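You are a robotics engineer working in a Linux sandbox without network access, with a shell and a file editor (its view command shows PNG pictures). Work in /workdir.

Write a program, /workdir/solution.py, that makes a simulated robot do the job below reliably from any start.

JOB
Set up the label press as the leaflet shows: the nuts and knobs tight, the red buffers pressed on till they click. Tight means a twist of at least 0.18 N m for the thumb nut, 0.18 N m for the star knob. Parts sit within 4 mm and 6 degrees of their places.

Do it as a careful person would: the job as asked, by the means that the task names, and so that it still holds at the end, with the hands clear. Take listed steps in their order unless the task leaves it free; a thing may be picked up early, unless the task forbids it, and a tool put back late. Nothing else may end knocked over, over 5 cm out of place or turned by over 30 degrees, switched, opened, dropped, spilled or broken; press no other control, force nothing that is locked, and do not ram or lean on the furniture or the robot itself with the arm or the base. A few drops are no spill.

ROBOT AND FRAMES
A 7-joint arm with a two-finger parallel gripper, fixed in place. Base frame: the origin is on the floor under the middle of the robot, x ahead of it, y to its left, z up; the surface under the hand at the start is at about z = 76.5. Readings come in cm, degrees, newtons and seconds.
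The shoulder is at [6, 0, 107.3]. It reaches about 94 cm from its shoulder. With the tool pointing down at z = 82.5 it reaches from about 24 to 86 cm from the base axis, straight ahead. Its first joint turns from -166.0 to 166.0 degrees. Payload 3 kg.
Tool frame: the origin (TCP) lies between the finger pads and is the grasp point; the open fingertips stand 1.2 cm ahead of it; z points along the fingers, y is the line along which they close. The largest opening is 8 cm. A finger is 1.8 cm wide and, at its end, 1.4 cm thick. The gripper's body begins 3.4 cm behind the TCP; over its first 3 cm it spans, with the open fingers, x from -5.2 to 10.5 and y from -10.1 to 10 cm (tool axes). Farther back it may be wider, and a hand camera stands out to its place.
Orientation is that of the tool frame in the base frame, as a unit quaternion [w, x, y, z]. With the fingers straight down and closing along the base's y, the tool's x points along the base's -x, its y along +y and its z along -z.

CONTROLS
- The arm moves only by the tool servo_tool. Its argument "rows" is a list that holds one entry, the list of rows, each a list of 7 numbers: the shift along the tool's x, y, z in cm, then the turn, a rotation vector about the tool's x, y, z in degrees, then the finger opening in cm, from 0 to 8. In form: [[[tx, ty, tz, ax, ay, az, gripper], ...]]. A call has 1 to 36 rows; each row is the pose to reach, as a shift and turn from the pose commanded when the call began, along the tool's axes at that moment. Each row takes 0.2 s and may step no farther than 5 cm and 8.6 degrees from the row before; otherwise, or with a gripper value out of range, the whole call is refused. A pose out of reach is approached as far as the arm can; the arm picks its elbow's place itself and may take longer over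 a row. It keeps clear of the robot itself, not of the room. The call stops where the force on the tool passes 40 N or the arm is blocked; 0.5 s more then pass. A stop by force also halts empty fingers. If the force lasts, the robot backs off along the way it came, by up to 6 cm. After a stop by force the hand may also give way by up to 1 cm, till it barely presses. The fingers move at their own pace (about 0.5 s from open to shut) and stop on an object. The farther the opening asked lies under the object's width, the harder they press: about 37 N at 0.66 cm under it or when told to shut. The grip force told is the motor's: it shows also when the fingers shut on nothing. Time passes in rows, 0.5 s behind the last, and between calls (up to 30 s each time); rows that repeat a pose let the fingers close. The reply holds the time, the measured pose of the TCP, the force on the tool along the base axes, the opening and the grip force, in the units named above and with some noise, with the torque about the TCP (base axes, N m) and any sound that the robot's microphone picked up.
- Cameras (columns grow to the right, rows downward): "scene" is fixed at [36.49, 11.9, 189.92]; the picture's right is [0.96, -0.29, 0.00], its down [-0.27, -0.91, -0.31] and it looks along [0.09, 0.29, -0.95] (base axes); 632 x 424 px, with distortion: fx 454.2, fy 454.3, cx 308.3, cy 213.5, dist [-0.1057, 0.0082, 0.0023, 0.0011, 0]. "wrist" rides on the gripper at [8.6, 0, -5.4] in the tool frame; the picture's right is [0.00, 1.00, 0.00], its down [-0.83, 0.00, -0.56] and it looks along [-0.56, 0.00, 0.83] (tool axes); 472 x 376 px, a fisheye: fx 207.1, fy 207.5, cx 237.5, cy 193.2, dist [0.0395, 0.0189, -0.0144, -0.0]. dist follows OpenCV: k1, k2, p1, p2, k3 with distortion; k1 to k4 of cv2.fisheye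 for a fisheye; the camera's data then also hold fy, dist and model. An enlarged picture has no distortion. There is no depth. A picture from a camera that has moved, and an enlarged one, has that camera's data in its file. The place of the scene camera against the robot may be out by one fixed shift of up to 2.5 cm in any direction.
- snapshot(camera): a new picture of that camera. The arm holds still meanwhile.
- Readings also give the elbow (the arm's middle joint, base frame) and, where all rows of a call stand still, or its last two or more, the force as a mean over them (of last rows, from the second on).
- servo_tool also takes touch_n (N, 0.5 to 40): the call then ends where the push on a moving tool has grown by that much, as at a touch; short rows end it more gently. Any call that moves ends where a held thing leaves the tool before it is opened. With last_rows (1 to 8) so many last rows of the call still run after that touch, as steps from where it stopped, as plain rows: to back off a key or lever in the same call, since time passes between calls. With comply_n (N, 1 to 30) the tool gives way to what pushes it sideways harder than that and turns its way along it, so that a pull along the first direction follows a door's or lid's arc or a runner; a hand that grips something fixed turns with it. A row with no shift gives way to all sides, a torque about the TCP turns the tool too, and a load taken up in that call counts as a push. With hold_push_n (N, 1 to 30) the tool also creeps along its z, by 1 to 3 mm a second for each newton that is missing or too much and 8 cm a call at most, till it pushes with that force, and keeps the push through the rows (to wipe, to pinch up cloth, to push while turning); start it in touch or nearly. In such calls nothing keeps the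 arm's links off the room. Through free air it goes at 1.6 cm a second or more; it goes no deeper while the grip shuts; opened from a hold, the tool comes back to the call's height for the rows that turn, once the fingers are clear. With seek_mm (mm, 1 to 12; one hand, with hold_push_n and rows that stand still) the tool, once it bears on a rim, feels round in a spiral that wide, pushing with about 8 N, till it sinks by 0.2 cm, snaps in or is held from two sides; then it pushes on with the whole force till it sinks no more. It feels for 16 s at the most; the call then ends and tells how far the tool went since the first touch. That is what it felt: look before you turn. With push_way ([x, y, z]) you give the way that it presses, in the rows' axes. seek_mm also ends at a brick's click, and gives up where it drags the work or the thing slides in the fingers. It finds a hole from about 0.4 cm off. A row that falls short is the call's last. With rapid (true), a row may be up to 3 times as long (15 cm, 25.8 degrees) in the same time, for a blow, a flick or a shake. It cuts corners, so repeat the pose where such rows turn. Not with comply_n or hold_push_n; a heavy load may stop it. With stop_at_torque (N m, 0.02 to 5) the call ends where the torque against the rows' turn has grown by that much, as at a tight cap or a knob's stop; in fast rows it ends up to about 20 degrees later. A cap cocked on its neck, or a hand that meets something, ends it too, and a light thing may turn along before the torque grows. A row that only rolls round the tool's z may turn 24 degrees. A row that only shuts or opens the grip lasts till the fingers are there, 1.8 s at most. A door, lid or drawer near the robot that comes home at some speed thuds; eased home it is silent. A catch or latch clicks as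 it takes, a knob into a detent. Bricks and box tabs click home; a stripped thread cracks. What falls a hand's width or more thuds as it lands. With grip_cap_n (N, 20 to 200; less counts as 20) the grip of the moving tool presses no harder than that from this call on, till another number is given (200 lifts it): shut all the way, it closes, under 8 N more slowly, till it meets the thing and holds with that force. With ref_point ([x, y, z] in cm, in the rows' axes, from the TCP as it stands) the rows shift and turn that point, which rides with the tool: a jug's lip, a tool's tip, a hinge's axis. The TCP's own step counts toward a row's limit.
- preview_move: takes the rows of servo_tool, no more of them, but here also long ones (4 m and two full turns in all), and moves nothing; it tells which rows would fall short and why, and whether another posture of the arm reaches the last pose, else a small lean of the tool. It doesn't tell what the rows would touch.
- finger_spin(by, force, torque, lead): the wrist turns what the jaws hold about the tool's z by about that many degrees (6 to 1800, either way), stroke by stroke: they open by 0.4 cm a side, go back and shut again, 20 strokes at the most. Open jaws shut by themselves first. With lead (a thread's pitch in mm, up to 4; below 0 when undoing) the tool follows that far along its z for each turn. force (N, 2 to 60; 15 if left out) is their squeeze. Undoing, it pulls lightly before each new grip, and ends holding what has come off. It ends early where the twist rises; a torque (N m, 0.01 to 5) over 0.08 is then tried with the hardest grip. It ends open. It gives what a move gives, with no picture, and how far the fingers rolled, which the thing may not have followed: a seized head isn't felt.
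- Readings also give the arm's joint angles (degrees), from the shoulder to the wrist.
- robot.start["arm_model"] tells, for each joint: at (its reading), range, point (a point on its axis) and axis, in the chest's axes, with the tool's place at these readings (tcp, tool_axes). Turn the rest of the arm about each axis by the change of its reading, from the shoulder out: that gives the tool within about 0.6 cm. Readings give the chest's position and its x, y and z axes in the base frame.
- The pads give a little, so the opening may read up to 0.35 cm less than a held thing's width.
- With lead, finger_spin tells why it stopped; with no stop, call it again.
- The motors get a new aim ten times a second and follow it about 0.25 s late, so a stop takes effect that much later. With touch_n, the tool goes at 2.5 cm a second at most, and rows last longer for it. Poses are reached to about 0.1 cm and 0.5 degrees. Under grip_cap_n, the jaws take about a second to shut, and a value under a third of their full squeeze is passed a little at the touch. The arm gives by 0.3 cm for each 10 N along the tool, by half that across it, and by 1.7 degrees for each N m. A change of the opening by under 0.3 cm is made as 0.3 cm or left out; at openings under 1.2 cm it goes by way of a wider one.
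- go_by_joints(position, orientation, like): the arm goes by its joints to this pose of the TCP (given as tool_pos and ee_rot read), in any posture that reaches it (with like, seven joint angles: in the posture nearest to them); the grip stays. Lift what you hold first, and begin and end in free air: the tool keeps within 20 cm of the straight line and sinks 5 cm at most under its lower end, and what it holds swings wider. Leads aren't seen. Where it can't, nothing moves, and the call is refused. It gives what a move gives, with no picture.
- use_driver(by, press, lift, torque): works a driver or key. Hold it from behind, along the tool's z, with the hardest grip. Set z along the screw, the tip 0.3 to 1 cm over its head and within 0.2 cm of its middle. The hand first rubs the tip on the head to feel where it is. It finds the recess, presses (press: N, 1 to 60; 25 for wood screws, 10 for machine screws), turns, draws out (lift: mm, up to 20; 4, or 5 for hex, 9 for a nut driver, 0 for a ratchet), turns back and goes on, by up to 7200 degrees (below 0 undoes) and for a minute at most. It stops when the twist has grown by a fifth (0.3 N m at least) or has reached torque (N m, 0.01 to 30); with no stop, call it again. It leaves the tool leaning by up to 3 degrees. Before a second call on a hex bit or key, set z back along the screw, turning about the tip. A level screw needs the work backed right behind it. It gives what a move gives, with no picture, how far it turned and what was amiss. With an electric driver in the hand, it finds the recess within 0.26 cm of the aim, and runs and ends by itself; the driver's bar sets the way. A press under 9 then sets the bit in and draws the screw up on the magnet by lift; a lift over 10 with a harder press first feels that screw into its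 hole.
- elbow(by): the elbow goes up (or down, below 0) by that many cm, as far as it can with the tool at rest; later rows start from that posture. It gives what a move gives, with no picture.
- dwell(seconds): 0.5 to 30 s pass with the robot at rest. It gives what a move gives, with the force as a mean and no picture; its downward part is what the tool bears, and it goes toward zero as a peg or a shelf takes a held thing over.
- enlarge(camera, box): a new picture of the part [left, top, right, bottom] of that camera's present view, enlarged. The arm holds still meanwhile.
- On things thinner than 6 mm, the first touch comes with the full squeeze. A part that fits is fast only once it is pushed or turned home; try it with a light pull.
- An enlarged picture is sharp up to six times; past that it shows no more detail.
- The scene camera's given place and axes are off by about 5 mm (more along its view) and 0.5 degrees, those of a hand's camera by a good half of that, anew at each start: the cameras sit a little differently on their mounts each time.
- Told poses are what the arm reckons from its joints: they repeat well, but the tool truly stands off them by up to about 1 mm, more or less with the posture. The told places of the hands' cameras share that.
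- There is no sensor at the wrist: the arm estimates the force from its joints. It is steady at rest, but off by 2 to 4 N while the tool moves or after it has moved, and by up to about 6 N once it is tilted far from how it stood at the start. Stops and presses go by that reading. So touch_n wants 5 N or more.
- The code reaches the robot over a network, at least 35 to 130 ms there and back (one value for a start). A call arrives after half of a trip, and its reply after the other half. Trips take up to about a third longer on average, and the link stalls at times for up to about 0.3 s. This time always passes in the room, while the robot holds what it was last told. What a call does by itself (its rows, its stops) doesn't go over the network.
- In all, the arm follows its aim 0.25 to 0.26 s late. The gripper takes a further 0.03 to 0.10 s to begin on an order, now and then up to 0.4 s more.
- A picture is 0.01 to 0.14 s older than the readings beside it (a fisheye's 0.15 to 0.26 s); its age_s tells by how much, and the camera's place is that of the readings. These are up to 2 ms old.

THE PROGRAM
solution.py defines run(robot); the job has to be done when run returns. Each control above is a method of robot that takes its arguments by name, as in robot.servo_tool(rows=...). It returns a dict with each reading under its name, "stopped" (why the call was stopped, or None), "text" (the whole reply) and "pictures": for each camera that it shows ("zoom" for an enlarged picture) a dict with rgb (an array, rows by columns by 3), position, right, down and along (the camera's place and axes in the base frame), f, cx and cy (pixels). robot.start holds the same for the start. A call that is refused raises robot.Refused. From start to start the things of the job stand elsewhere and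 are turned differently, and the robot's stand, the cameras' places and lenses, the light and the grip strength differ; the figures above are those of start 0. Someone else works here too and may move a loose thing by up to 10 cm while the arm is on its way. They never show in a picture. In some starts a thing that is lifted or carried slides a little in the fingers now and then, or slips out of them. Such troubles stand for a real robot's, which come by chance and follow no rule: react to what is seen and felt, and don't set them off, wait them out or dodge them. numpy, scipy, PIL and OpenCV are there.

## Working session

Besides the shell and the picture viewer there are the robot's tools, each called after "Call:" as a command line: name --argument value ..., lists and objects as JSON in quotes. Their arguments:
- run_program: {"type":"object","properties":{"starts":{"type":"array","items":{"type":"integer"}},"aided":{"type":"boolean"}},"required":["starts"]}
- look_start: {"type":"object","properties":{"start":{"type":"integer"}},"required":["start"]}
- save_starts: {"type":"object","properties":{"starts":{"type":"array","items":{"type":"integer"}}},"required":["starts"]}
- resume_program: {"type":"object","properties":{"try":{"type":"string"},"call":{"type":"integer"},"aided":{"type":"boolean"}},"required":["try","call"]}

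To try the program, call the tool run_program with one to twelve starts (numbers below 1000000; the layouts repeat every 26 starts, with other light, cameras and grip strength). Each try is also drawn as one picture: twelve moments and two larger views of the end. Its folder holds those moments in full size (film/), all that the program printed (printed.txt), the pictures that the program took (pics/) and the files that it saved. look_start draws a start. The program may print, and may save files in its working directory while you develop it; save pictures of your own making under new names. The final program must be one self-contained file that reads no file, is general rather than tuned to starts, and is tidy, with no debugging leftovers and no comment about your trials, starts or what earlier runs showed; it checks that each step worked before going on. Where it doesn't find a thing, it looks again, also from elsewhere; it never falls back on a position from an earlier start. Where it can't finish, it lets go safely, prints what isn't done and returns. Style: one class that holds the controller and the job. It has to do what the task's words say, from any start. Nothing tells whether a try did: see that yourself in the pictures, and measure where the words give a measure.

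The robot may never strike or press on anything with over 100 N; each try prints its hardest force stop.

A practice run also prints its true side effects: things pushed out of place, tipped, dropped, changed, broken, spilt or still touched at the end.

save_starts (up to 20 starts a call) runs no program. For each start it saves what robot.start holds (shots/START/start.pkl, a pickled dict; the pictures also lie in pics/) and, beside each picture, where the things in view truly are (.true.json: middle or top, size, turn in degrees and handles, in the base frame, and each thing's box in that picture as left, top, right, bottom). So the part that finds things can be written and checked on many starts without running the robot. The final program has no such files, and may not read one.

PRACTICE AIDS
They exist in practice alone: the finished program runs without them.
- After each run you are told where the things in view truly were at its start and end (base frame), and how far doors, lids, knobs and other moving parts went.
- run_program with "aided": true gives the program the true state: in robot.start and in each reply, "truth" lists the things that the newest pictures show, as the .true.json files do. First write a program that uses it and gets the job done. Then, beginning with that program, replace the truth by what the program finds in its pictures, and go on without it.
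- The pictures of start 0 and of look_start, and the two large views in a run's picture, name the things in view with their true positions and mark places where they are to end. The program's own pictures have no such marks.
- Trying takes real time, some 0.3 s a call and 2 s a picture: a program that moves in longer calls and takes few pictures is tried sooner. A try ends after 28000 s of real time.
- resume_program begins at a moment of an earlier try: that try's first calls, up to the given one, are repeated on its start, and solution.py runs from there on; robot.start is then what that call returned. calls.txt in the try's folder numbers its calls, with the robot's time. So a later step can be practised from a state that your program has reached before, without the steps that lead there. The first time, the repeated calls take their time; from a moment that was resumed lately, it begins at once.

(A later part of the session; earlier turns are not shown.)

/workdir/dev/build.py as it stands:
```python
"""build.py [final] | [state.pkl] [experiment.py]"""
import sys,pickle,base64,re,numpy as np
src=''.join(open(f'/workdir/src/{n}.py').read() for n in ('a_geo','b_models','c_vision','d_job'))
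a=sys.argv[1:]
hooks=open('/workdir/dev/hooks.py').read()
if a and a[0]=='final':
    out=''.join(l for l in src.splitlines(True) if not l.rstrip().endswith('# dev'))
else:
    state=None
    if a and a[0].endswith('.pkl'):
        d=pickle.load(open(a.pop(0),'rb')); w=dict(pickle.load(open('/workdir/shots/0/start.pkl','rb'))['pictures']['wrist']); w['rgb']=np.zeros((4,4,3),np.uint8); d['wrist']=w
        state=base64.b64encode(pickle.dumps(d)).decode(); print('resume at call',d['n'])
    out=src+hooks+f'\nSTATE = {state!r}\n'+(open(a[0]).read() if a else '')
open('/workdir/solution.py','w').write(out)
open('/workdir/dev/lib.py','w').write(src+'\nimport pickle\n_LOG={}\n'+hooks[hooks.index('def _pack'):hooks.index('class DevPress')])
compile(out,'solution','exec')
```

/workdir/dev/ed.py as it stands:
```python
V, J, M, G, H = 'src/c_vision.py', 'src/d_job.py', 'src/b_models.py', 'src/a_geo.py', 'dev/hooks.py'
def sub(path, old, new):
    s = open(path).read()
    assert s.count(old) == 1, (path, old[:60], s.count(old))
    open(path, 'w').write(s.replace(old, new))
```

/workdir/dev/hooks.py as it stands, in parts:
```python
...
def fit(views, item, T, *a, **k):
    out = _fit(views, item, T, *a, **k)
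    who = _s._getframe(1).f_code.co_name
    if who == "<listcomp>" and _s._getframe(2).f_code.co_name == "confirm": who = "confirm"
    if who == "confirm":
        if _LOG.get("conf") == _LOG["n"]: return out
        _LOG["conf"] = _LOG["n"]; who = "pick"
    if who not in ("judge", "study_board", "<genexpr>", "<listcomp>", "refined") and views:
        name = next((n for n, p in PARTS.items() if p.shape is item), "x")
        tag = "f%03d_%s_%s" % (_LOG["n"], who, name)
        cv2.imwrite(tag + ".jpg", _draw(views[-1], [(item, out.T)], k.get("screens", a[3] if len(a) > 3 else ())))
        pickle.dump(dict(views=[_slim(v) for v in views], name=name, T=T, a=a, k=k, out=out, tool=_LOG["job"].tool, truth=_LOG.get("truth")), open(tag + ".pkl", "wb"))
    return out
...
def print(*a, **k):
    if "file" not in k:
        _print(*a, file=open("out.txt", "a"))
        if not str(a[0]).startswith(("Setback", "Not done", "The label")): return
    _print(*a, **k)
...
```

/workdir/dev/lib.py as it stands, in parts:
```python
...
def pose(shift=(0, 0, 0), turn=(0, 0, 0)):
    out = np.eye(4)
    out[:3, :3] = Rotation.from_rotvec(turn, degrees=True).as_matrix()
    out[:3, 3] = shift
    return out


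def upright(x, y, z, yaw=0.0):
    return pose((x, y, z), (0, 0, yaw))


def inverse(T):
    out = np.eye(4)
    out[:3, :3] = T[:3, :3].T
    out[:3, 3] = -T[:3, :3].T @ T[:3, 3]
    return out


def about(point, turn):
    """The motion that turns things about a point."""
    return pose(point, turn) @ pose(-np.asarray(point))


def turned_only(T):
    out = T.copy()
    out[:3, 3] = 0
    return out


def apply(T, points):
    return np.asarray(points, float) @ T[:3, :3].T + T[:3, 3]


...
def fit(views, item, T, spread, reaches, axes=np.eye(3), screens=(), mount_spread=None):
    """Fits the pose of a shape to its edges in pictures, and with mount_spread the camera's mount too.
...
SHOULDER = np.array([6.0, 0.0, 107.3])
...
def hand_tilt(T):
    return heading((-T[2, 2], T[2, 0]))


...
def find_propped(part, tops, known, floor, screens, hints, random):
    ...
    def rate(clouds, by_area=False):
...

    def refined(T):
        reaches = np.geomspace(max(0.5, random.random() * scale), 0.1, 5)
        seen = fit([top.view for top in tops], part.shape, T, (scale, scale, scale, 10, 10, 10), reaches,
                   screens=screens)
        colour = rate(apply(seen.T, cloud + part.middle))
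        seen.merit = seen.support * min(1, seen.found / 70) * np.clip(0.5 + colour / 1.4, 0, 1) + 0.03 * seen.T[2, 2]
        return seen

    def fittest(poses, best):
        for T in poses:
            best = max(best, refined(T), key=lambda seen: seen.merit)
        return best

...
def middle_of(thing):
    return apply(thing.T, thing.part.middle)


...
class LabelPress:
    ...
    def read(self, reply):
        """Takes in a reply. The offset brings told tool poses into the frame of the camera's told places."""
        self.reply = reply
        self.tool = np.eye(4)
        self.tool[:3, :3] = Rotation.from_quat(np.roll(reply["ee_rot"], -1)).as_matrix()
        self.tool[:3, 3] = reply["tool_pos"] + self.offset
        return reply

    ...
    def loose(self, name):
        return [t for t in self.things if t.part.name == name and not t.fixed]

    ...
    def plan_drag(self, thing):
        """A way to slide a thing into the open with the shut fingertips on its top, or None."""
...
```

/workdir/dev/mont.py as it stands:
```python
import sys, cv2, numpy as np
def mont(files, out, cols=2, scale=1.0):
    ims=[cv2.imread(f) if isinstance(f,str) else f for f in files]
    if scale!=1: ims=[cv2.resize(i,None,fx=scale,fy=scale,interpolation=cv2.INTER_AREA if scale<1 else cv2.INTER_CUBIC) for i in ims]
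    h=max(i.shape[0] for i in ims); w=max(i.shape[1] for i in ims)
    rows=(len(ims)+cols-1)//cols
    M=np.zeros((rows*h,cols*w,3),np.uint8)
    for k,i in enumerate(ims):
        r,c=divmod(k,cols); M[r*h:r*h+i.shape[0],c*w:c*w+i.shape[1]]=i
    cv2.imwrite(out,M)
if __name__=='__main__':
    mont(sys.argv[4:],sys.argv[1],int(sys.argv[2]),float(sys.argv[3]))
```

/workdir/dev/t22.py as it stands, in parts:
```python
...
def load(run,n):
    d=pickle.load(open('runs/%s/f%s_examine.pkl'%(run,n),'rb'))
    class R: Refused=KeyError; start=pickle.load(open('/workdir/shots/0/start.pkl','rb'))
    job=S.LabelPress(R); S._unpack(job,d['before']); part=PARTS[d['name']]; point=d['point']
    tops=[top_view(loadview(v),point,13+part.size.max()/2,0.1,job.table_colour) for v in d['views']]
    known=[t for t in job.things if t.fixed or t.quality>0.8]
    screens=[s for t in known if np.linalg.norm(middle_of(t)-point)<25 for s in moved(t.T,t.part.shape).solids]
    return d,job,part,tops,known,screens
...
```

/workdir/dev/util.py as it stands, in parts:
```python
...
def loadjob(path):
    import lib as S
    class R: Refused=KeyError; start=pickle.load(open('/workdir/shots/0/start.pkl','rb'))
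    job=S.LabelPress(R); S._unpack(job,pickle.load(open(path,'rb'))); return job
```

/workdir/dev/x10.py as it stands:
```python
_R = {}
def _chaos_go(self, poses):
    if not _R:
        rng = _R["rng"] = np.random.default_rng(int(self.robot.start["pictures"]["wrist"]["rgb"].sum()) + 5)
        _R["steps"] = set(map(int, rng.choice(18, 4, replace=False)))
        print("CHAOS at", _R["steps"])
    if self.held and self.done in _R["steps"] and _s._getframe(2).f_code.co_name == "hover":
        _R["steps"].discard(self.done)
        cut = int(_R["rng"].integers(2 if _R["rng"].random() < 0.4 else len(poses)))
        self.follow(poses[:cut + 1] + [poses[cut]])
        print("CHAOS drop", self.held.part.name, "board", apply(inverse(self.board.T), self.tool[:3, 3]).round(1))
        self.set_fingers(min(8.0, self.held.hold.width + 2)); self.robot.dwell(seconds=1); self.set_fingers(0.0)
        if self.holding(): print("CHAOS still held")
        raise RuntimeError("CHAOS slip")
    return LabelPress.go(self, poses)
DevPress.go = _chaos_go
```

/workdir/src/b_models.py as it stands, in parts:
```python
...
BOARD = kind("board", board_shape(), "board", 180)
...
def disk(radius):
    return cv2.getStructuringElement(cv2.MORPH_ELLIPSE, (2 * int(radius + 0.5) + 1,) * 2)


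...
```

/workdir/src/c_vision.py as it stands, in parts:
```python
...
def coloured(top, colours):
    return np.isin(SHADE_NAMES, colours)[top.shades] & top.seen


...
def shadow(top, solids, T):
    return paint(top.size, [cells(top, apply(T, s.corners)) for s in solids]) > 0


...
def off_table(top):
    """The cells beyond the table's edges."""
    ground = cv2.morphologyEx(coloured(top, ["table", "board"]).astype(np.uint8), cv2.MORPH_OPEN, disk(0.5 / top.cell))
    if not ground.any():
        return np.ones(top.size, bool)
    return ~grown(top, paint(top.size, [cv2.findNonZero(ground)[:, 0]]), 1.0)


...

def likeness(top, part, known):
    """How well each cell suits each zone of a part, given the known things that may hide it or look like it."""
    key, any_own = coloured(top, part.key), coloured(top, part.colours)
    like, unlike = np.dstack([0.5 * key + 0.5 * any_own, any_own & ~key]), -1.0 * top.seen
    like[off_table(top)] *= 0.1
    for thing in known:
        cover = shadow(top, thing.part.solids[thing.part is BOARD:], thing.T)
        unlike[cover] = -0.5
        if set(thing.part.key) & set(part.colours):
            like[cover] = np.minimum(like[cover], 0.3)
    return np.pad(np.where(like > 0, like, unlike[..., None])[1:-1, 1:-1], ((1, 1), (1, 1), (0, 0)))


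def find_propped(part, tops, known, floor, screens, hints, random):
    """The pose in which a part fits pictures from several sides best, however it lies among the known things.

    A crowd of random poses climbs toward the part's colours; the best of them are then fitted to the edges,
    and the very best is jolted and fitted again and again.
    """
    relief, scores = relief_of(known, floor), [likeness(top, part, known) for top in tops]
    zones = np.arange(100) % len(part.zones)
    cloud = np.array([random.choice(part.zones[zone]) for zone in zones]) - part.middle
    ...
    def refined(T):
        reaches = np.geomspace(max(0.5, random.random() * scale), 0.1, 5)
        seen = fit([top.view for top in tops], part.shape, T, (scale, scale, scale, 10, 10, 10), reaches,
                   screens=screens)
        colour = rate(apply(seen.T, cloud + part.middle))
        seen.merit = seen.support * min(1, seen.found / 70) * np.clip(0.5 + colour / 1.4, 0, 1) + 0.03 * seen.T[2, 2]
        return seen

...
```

View /tmp/k.png

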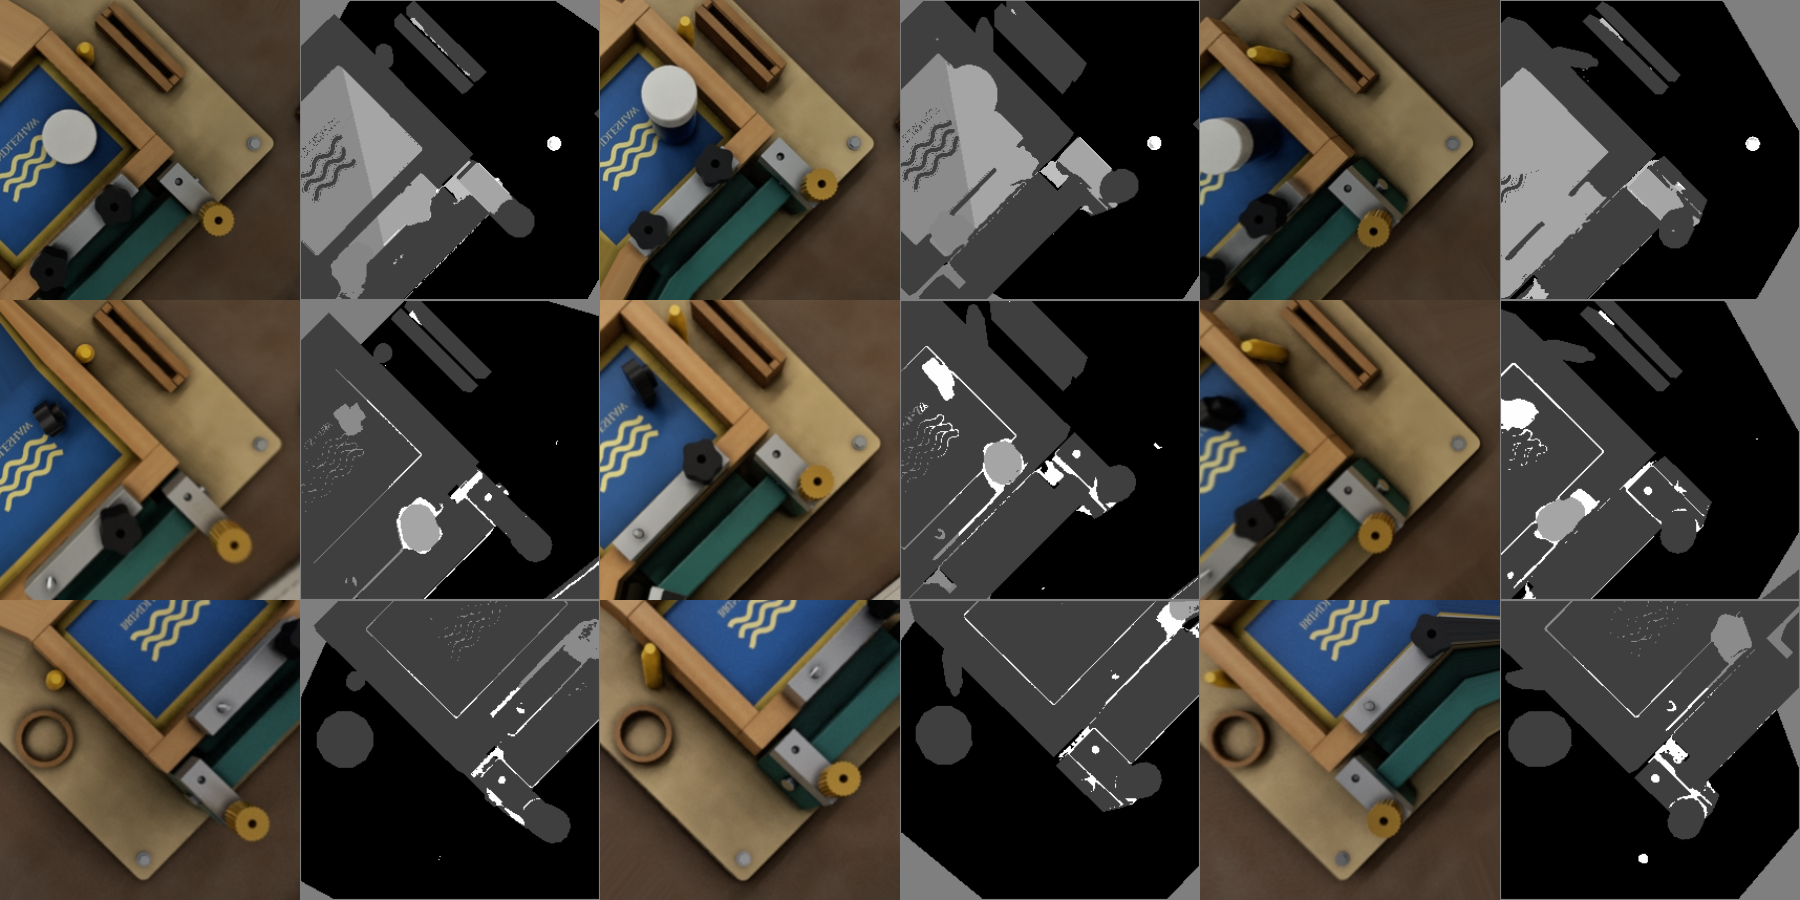

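```bash
cd /workdir; export OMP_NUM_THREADS=1 OPENBLAS_NUM_THREADS=1; cat > /tmp/e5.py <<'EOF'
import sys; sys.path.insert(0,'dev')
from ed import *
s=open(V).read()
i=s.index('def likeness('); j=s.index('def find_propped(')
s=s[:i]+'''def likeness(top, part, known):
    """How well each cell suits each zone of a part, given the known things that may hide it or look like it."""
    key, own = coloured(top, part.key), coloured(top, part.colours)
    like = cv2.morphologyEx(np.dstack([0.5 * key + 0.5 * own, own & ~key]), cv2.MORPH_OPEN, disk(1))
    unlike, beyond = -1.0 * top.seen, off_table(top)
    for thing in known:
        cover = shadow(top, thing.part.solids[thing.part is BOARD:], thing.T)
        unlike[cover] = -0.5
        if set(thing.part.key) & set(part.colours):
            like[cover & coloured(top, thing.part.colours)] *= 0.3
        beyond &= ~shadow(top, thing.part.solids, thing.T)
    like[beyond] *= 0.1
    return np.pad(np.where(like > 0, like, unlike[..., None])[1:-1, 1:-1], ((1, 1), (1, 1), (0, 0)))


'''+s[j:]
open(V,'w').write(s)
sub(V,'np.clip(0.5 + colour / 1.4, 0, 1)','np.clip(0.35 + colour, 0, 1)')
EOF
python3 /tmp/e5.py; python3 dev/build.py; (python3 dev/t22.py knob screen > /tmp/o1 2>&1 &  python3 dev/t22.py other false > /tmp/o2 2>&1; wait); cat /tmp/o1 /tmp/o2
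```

```text
027_start131 718 knob was 0.38 now 0.57 (s 0.63) err 0.1 ang 2 18s
027_start131 762 knob was 0.41 now 0.54 (s 0.57) err 0.1 ang 1 19s
027_start131 817 knob was 0.49 now 0.48 (s 0.60) err 0.0 ang 0 16s
027_start131 888 knob was 0.33 now 0.36 (s 0.35) err 0.7 ang 47 18s
027_start131 931 knob was 0.30 now 0.58 (s 0.59) err 0.1 ang 1 19s
027_start131 986 knob was 0.42 now 0.46 (s 0.59) err 0.0 ang 0 19s
027_start139 678 screen was 0.22 now 0.98 (s 0.95) err 0.1 ang 0 16s
027_start139 727 screen was 0.32 now 0.99 (s 0.96) err 0.0 ang 0 13s
027_start139 742 screen was 0.31 now 0.97 (s 0.94) err 0.1 ang 0 16s
027_start139 792 screen was 0.35 now 0.98 (s 0.95) err 0.1 ang 0 14s
027_start139 804 screen was 0.30 now 0.94 (s 0.92) err 0.0 ang 0 18s
027_start139 885 screen was 0.46 now 1.00 (s 0.97) err 0.1 ang 1 17s
027_start139 920 screen was 0.43 now 0.99 (s 0.96) err 0.0 ang 0 18s
027_start139 967 screen was 0.81 now 1.00 (s 0.97) err 0.0 ang 0 18s
026_start106 590 screen was 0.34 now 1.00 (s 0.97) err 0.0 ang 0 18s
026_start106 617 screen was 0.29 now 1.00 (s 0.97) err 0.1 ang 0 18s
026_start106 667 screen was 0.91 now 1.01 (s 0.99) err 0.0 ang 0 16s
027_start135 580 screen was 0.90 now 0.88 (s 0.91) err 0.0 ang 180 16s
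026_start113 749 pot was 0.31 now 0.34 (s 0.36) err 2.2 ang 93 15s
026_start113 788 pot was 0.64 now 0.78 (s 0.86) err 0.0 ang 0 15s
027_start139 435 buffer was 0.68 now 0.79 (s 0.84) err 0.1 ang 1 3s
027_start139 451 buffer was 0.80 now 0.81 (s 0.85) err 0.0 ang 0 3s
027_start141 795 pot was 0.88 now 0.90 (s 0.89) err 0.0 ang 1 6s
027_start133 116 arm was 0.84 now 0.84 (s 0.81) err 0.0 ang 0 15s
021_start67 677 clamp was 0.55 now 0.94 (s 0.91) err 0.2 ang 5 12s
019_start31 327 strap was 0.29 now 0.99 (s 0.96) err 0.0 ang 179 10s
027_start131 751 knob was 0.23 now 0.22 (s 0.36) err 101.4 ang 17 19s
027_start131 775 knob was 0.29 now 0.56 (s 0.58) err 93.2 ang 89 18s
027_start131 808 knob was 0.24 now 0.20 (s 0.38) err 101.1 ang 55 17s
027_start138 218 nut was 0.14 now 0.10 (s 0.21) err 93.4 ang 3 6s
027_start138 261 nut was 0.29 now 0.26 (s 0.85) err 100.0 ang 149 9s
026_start118 604 knob was 0.15 now 0.16 (s 0.33) err 102.5 ang 11 9s
026_start118 613 knob was 0.26 now 0.17 (s 0.31) err 101.4 ang 69 10s
```

```bash
cd /workdir; export OMP_NUM_THREADS=1 OPENBLAS_NUM_THREADS=1; cat > /tmp/e6.py <<'EOF'
import sys; sys.path.insert(0,'dev')
from ed import *
s=open(V).read()
i=s.index('    def refined(T):')
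s=s[:i]+'''    def fittest(poses, best, roughness=0.0):
        for T in poses:
            reaches = np.geomspace(max(0.5, random.random() * roughness), 0.1, 5)
            seen = fit([top.view for top in tops], part.shape, T, [scale] * 3 + [10] * 3, reaches, screens=screens)
            colour = np.clip(0.35 + rate(apply(seen.T, cloud + part.middle)), 0, 1)
            seen.merit = seen.support * min(1, seen.found / 70) * colour + 0.03 * seen.T[2, 2]
            best = max(best, seen, key=lambda fitted: fitted.merit)
        return best

    starts = [np.vstack([np.column_stack([R, spot - R @ part.middle]), (0, 0, 0, 1)]) for R, spot in zip(turns, spots)]
    best = fittest(starts, fittest(hints, Record(merit=-1)), scale)
    for _ in range(3):
        middle = apply(best.T, part.middle)
        best = fittest([upright(*middle, yaw) @ turned_only(rest.T) @ pose(-part.middle) for rest in part.rests
                        for yaw in np.arange(0, rest.period or 1, 30) + 30 * random.random()], best, scale)
        for turn in [*90 * np.eye(3), *-90 * np.eye(3), 24 * Z, 48 * Z, *random.normal(0, 10, (12, 3))]:
            best = fittest([pose(random.normal(0, 0.3 * scale, 3)) @ best.T @ about(part.middle, turn)], best, scale)
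        best = fittest([best.T @ about(part.middle, turn) for turn in 180 * np.eye(3)], best)
        if not 0.2 < best.merit < 0.7:
            break
    return best
'''
open(V,'w').write(s)
s=open(H).read().replace('"refined")','"fittest")'); open(H,'w').write(s)
EOF
python3 /tmp/e6.py; python3 dev/build.py; cat > dev/t23.py <<'EOF'
import sys,time; sys.path.insert(0,'dev')
from util import *
from lib import *
for f,name in (('runs/027_start132/state_139_step1.pkl','block'),('runs/026_start104/state_170_step4.pkl','strap')):
    job=loadjob(f); th=job.loose(name)[0]
    print(name,middle_of(th).round(1),np.linalg.norm((middle_of(th)-SHOULDER)[:2]).round(1))
    t=time.time(); p=job.plan_drag(th); print(p and (p.cost,p.T[:3,3].round(1),hand_tilt(p.T),p.shift.round(1)),time.time()-t)
EOF
(python3 dev/t22.py knob other > /tmp/o1 2>&1 &  (python3 dev/t23.py; python3 dev/t22.py screen) > /tmp/o2 2>&1; wait); cat /tmp/o1 /tmp/o2
```

```text
027_start131 718 knob was 0.38 now 0.57 (s 0.63) err 0.1 ang 2 20s
027_start131 762 knob was 0.41 now 0.54 (s 0.57) err 0.1 ang 1 19s
027_start131 817 knob was 0.49 now 0.48 (s 0.60) err 0.0 ang 0 19s
027_start131 888 knob was 0.33 now 0.36 (s 0.35) err 0.7 ang 47 20s
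027_start131 931 knob was 0.30 now 0.58 (s 0.59) err 0.1 ang 1 20s
027_start131 986 knob was 0.42 now 0.46 (s 0.59) err 0.0 ang 0 20s
026_start113 749 pot was 0.31 now 0.34 (s 0.36) err 2.2 ang 93 20s
026_start113 788 pot was 0.64 now 0.78 (s 0.86) err 0.0 ang 0 19s
027_start139 435 buffer was 0.68 now 0.79 (s 0.84) err 0.1 ang 1 5s
027_start139 451 buffer was 0.80 now 0.81 (s 0.85) err 0.0 ang 0 4s
027_start141 795 pot was 0.88 now 0.90 (s 0.89) err 0.0 ang 1 8s
027_start133 116 arm was 0.84 now 0.84 (s 0.81) err 0.0 ang 0 17s
021_start67 677 clamp was 0.55 now 0.94 (s 0.91) err 0.2 ang 5 12s
019_start31 327 strap was 0.29 now 0.99 (s 0.96) err 0.0 ang 179 10s
block [93.9 23.3 75.9] 91.0
(np.float64(12.217285433943664), array([91.7, 24.8, 78.9]), 42.0, array([-10.,   0.,   0.])) 2.3211562633514404
strap [92.2 43.3 74.9] 96.5
None 4.211200952529907
027_start139 678 screen was 0.22 now 0.98 (s 0.95) err 0.1 ang 0 17s
027_start139 727 screen was 0.32 now 0.99 (s 0.96) err 0.0 ang 0 17s
027_start139 742 screen was 0.31 now 0.96 (s 0.93) err 0.1 ang 0 19s
027_start139 792 screen was 0.35 now 0.98 (s 0.95) err 0.1 ang 0 18s
027_start139 804 screen was 0.30 now 0.94 (s 0.92) err 0.0 ang 0 18s
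027_start139 885 screen was 0.46 now 1.00 (s 0.97) err 0.1 ang 1 18s
027_start139 920 screen was 0.43 now 0.99 (s 0.96) err 0.0 ang 0 18s
027_start139 967 screen was 0.81 now 1.00 (s 0.97) err 0.0 ang 0 18s
026_start106 590 screen was 0.34 now 1.00 (s 0.97) err 0.0 ang 0 17s
026_start106 617 screen was 0.29 now 1.00 (s 0.97) err 0.1 ang 0 16s
026_start106 667 screen was 0.91 now 1.01 (s 0.99) err 0.0 ang 0 17s
027_start135 580 screen was 0.90 now 0.88 (s 0.91) err 0.0 ang 180 16s
```

```bash
cd /workdir; export OMP_NUM_THREADS=1 OPENBLAS_NUM_THREADS=1; cat > /tmp/a.py <<'EOF'
import sys; sys.path.insert(0,'dev')
from t22 import *
d,job,part,tops,known,screens=load('027_start135','580')
o=S.find_propped(part,tops,known,job.table,screens,[],np.random.default_rng(1))
R=d['out'].T
print(o.merit,(inverse(R)@o.T).round(2))
for turn in 180*np.eye(3):
    T=o.T@about(part.middle,turn)
    s=S.fit([t.view for t in tops],part.shape,T,[1.5]*3+[10]*3,np.geomspace(.5,.1,5),screens=screens)
    print(turn,s.support,(inverse(R)@s.T).round(2)[:3].ravel())
EOF
python3 /tmp/a.py
```

```text
0.8846980878929511 [[-1.   -0.    0.   -0.02]
 [-0.    1.   -0.    0.01]
 [-0.   -0.   -1.    1.52]
 [ 0.    0.    0.    1.  ]]
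[180.   0.   0.] 0.6352781 [-1.    0.    0.   -0.01 -0.   -1.    0.   -0.03  0.    0.    1.   -0.03]
[  0. 180.   0.] 0.9676288 [ 1. -0. -0.  0.  0.  1.  0.  0.  0. -0.  1.  0.]
[  0.   0. 180.] 0.8583703 [ 1.    0.    0.   -0.02  0.   -1.   -0.    0.01  0.    0.   -1.    1.52]
```

```bash
cd /workdir; export OMP_NUM_THREADS=1 OPENBLAS_NUM_THREADS=1; cat > /tmp/e7.py <<'EOF'
import sys; sys.path.insert(0,'dev')
from ed import *
sub(V,'''            seen.merit = seen.support * min(1, seen.found / 70) * colour + 0.03 * seen.T[2, 2]
''','''            unlikely = seen.T[2, 2] < -0.5 and not part.overturns
            seen.merit = seen.support * min(1, seen.found / 70) * colour * (1 - 0.3 * unlikely) + 0.03 * seen.T[2, 2]
''')
EOF
python3 /tmp/e7.py; python3 dev/build.py; python3 /tmp/a.py | head -3; cat dev/build.py; cat dev/x8.py; grep -n "^STEP 15\|CHAOS" runs/027_start131/out.txt | head
```

```text
0.8199830729832247 [[ 1.    0.    0.01  0.  ]
 [-0.    1.    0.   -0.02]
 [-0.01 -0.    1.   -0.06]
"""build.py [final] | [state.pkl] [experiment.py]"""
import sys,pickle,base64,re,numpy as np
src=''.join(open(f'/workdir/src/{n}.py').read() for n in ('a_geo','b_models','c_vision','d_job'))
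a=sys.argv[1:]
hooks=open('/workdir/dev/hooks.py').read()
if a and a[0]=='final':
    out=''.join(l for l in src.splitlines(True) if not l.rstrip().endswith('# dev'))
else:
    state=None
    if a and a[0].endswith('.pkl'):
        d=pickle.load(open(a.pop(0),'rb')); w=dict(pickle.load(open('/workdir/shots/0/start.pkl','rb'))['pictures']['wrist']); w['rgb']=np.zeros((4,4,3),np.uint8); d['wrist']=w
        state=base64.b64encode(pickle.dumps(d)).decode(); print('resume at call',d['n'])
    out=src+hooks+f'\nSTATE = {state!r}\n'+(open(a[0]).read() if a else '')
open('/workdir/solution.py','w').write(out)
open('/workdir/dev/lib.py','w').write(src+'\nimport pickle\n_LOG={}\n'+hooks[hooks.index('def _pack'):hooks.index('class DevPress')])
compile(out,'solution','exec')
def experiment(job):
    STEPS[:] = STEPS[:job.done + 1]
    job.work()
1:CHAOS at {0, 2, 11, 15}
11:CHAOS drop block board [22.2 -3.9  5. ]
12:Setback: CHAOS slip
52:CHAOS drop arm board [-15.4   4.    7.3]
53:Setback: CHAOS slip
161:CHAOS drop peg board [36.6 10.4  7.8]
162:Setback: CHAOS slip
215:STEP 15 knob t 1454.2 call 684 cpu 157
220:CHAOS drop knob board [ 6.8 -4.   8.9]
221:Setback: CHAOS slip
```

```bash
cd /workdir; python3 dev/build.py dev/x10.py; python3 -m pyflakes solution.py 2>&1 | head; sed -n '/def make_way/,/def persist/p' src/d_job.py
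```

```text
python3.13: No module named pyflakes
    def make_way(self, thing):
        """Moves a part that can't be fitted from where it lies, or else one that is in its way."""
        name, middle = thing.part.name, middle_of(thing)
        others = sorted((t for t in self.things if t is not thing and not t.fixed and t.part.grips),
                        key=lambda t: np.linalg.norm(corners_of(t) - middle, axis=1).min())
        plan = self.plan_shift(thing)
        if plan is None and self.ease(thing) > 8:
            wanted = min(15, self.ease(thing) - 1)
            blocking = next((others[:n] for n in range(1, 5) if self.ease(thing, others[:n]) < wanted), [])
            thing, plan = next(((t, p) for t in blocking[::-1] if (p := self.plan_shift(t, middle))), (thing, None))
        if plan:
            print("  shifting", thing.part.name)  # dev
            self.pick(thing, plan.grasp)
            self.set_down(plan.spots)
        elif not (name in TIPPY and self.grasps(thing, others)) and (plan := self.plan_drag(thing)):
            self.drag(thing, plan)
        else:
            thing.quality = 0.6
            raise RuntimeError(f"the {name} can't be taken where it lies")

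    def install(self, name, host, place):
        """One attempt at a step of the leaflet; gives the part in its place, or None if it only prepared the way."""
        if host != "board":
            self.remeasure(self.placed(host))
        goals = like_poses(PARTS[name], self.placed(host).T @ upright(*place))
        leeway = 0.85 if name in SCREWED else 0.3
        thing = self.find_stray(name)
        if thing is None:
            for other in self.boxed_in(PARTS[name], goals[0]):
                if other.part.name != name or len(self.loose(name)) > 1:
                    other.quality = 0.7
                    return self.make_way(other)
            thing = self.locate(name, goals)
        elif thing.part.name != name:
            return self.make_way(thing)
        goal = min(goals, key=lambda T: np.linalg.norm(T - thing.T))
        if np.linalg.norm(goal - thing.T) < 1 and self.sits_at(thing, goal, leeway):
            thing.fixed = True
            return thing
        plan = self.plan(thing, goals)
        if plan is None:
            return self.make_way(thing)
        self.pick(thing, plan.grasp)
        self.seat(plan.goal)
        thing = self.let_go(upright(*self.held_pose()[:2, 3], plan.goal[2, 3], heading(self.held_pose()[:3, 0])))
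        thing.fixed = self.sits_at(thing, plan.goal, leeway)
        if not thing.fixed:
            raise RuntimeError(f"the {name} does not sit in its place")
        return thing

    def persist(self, action, *arguments):
```

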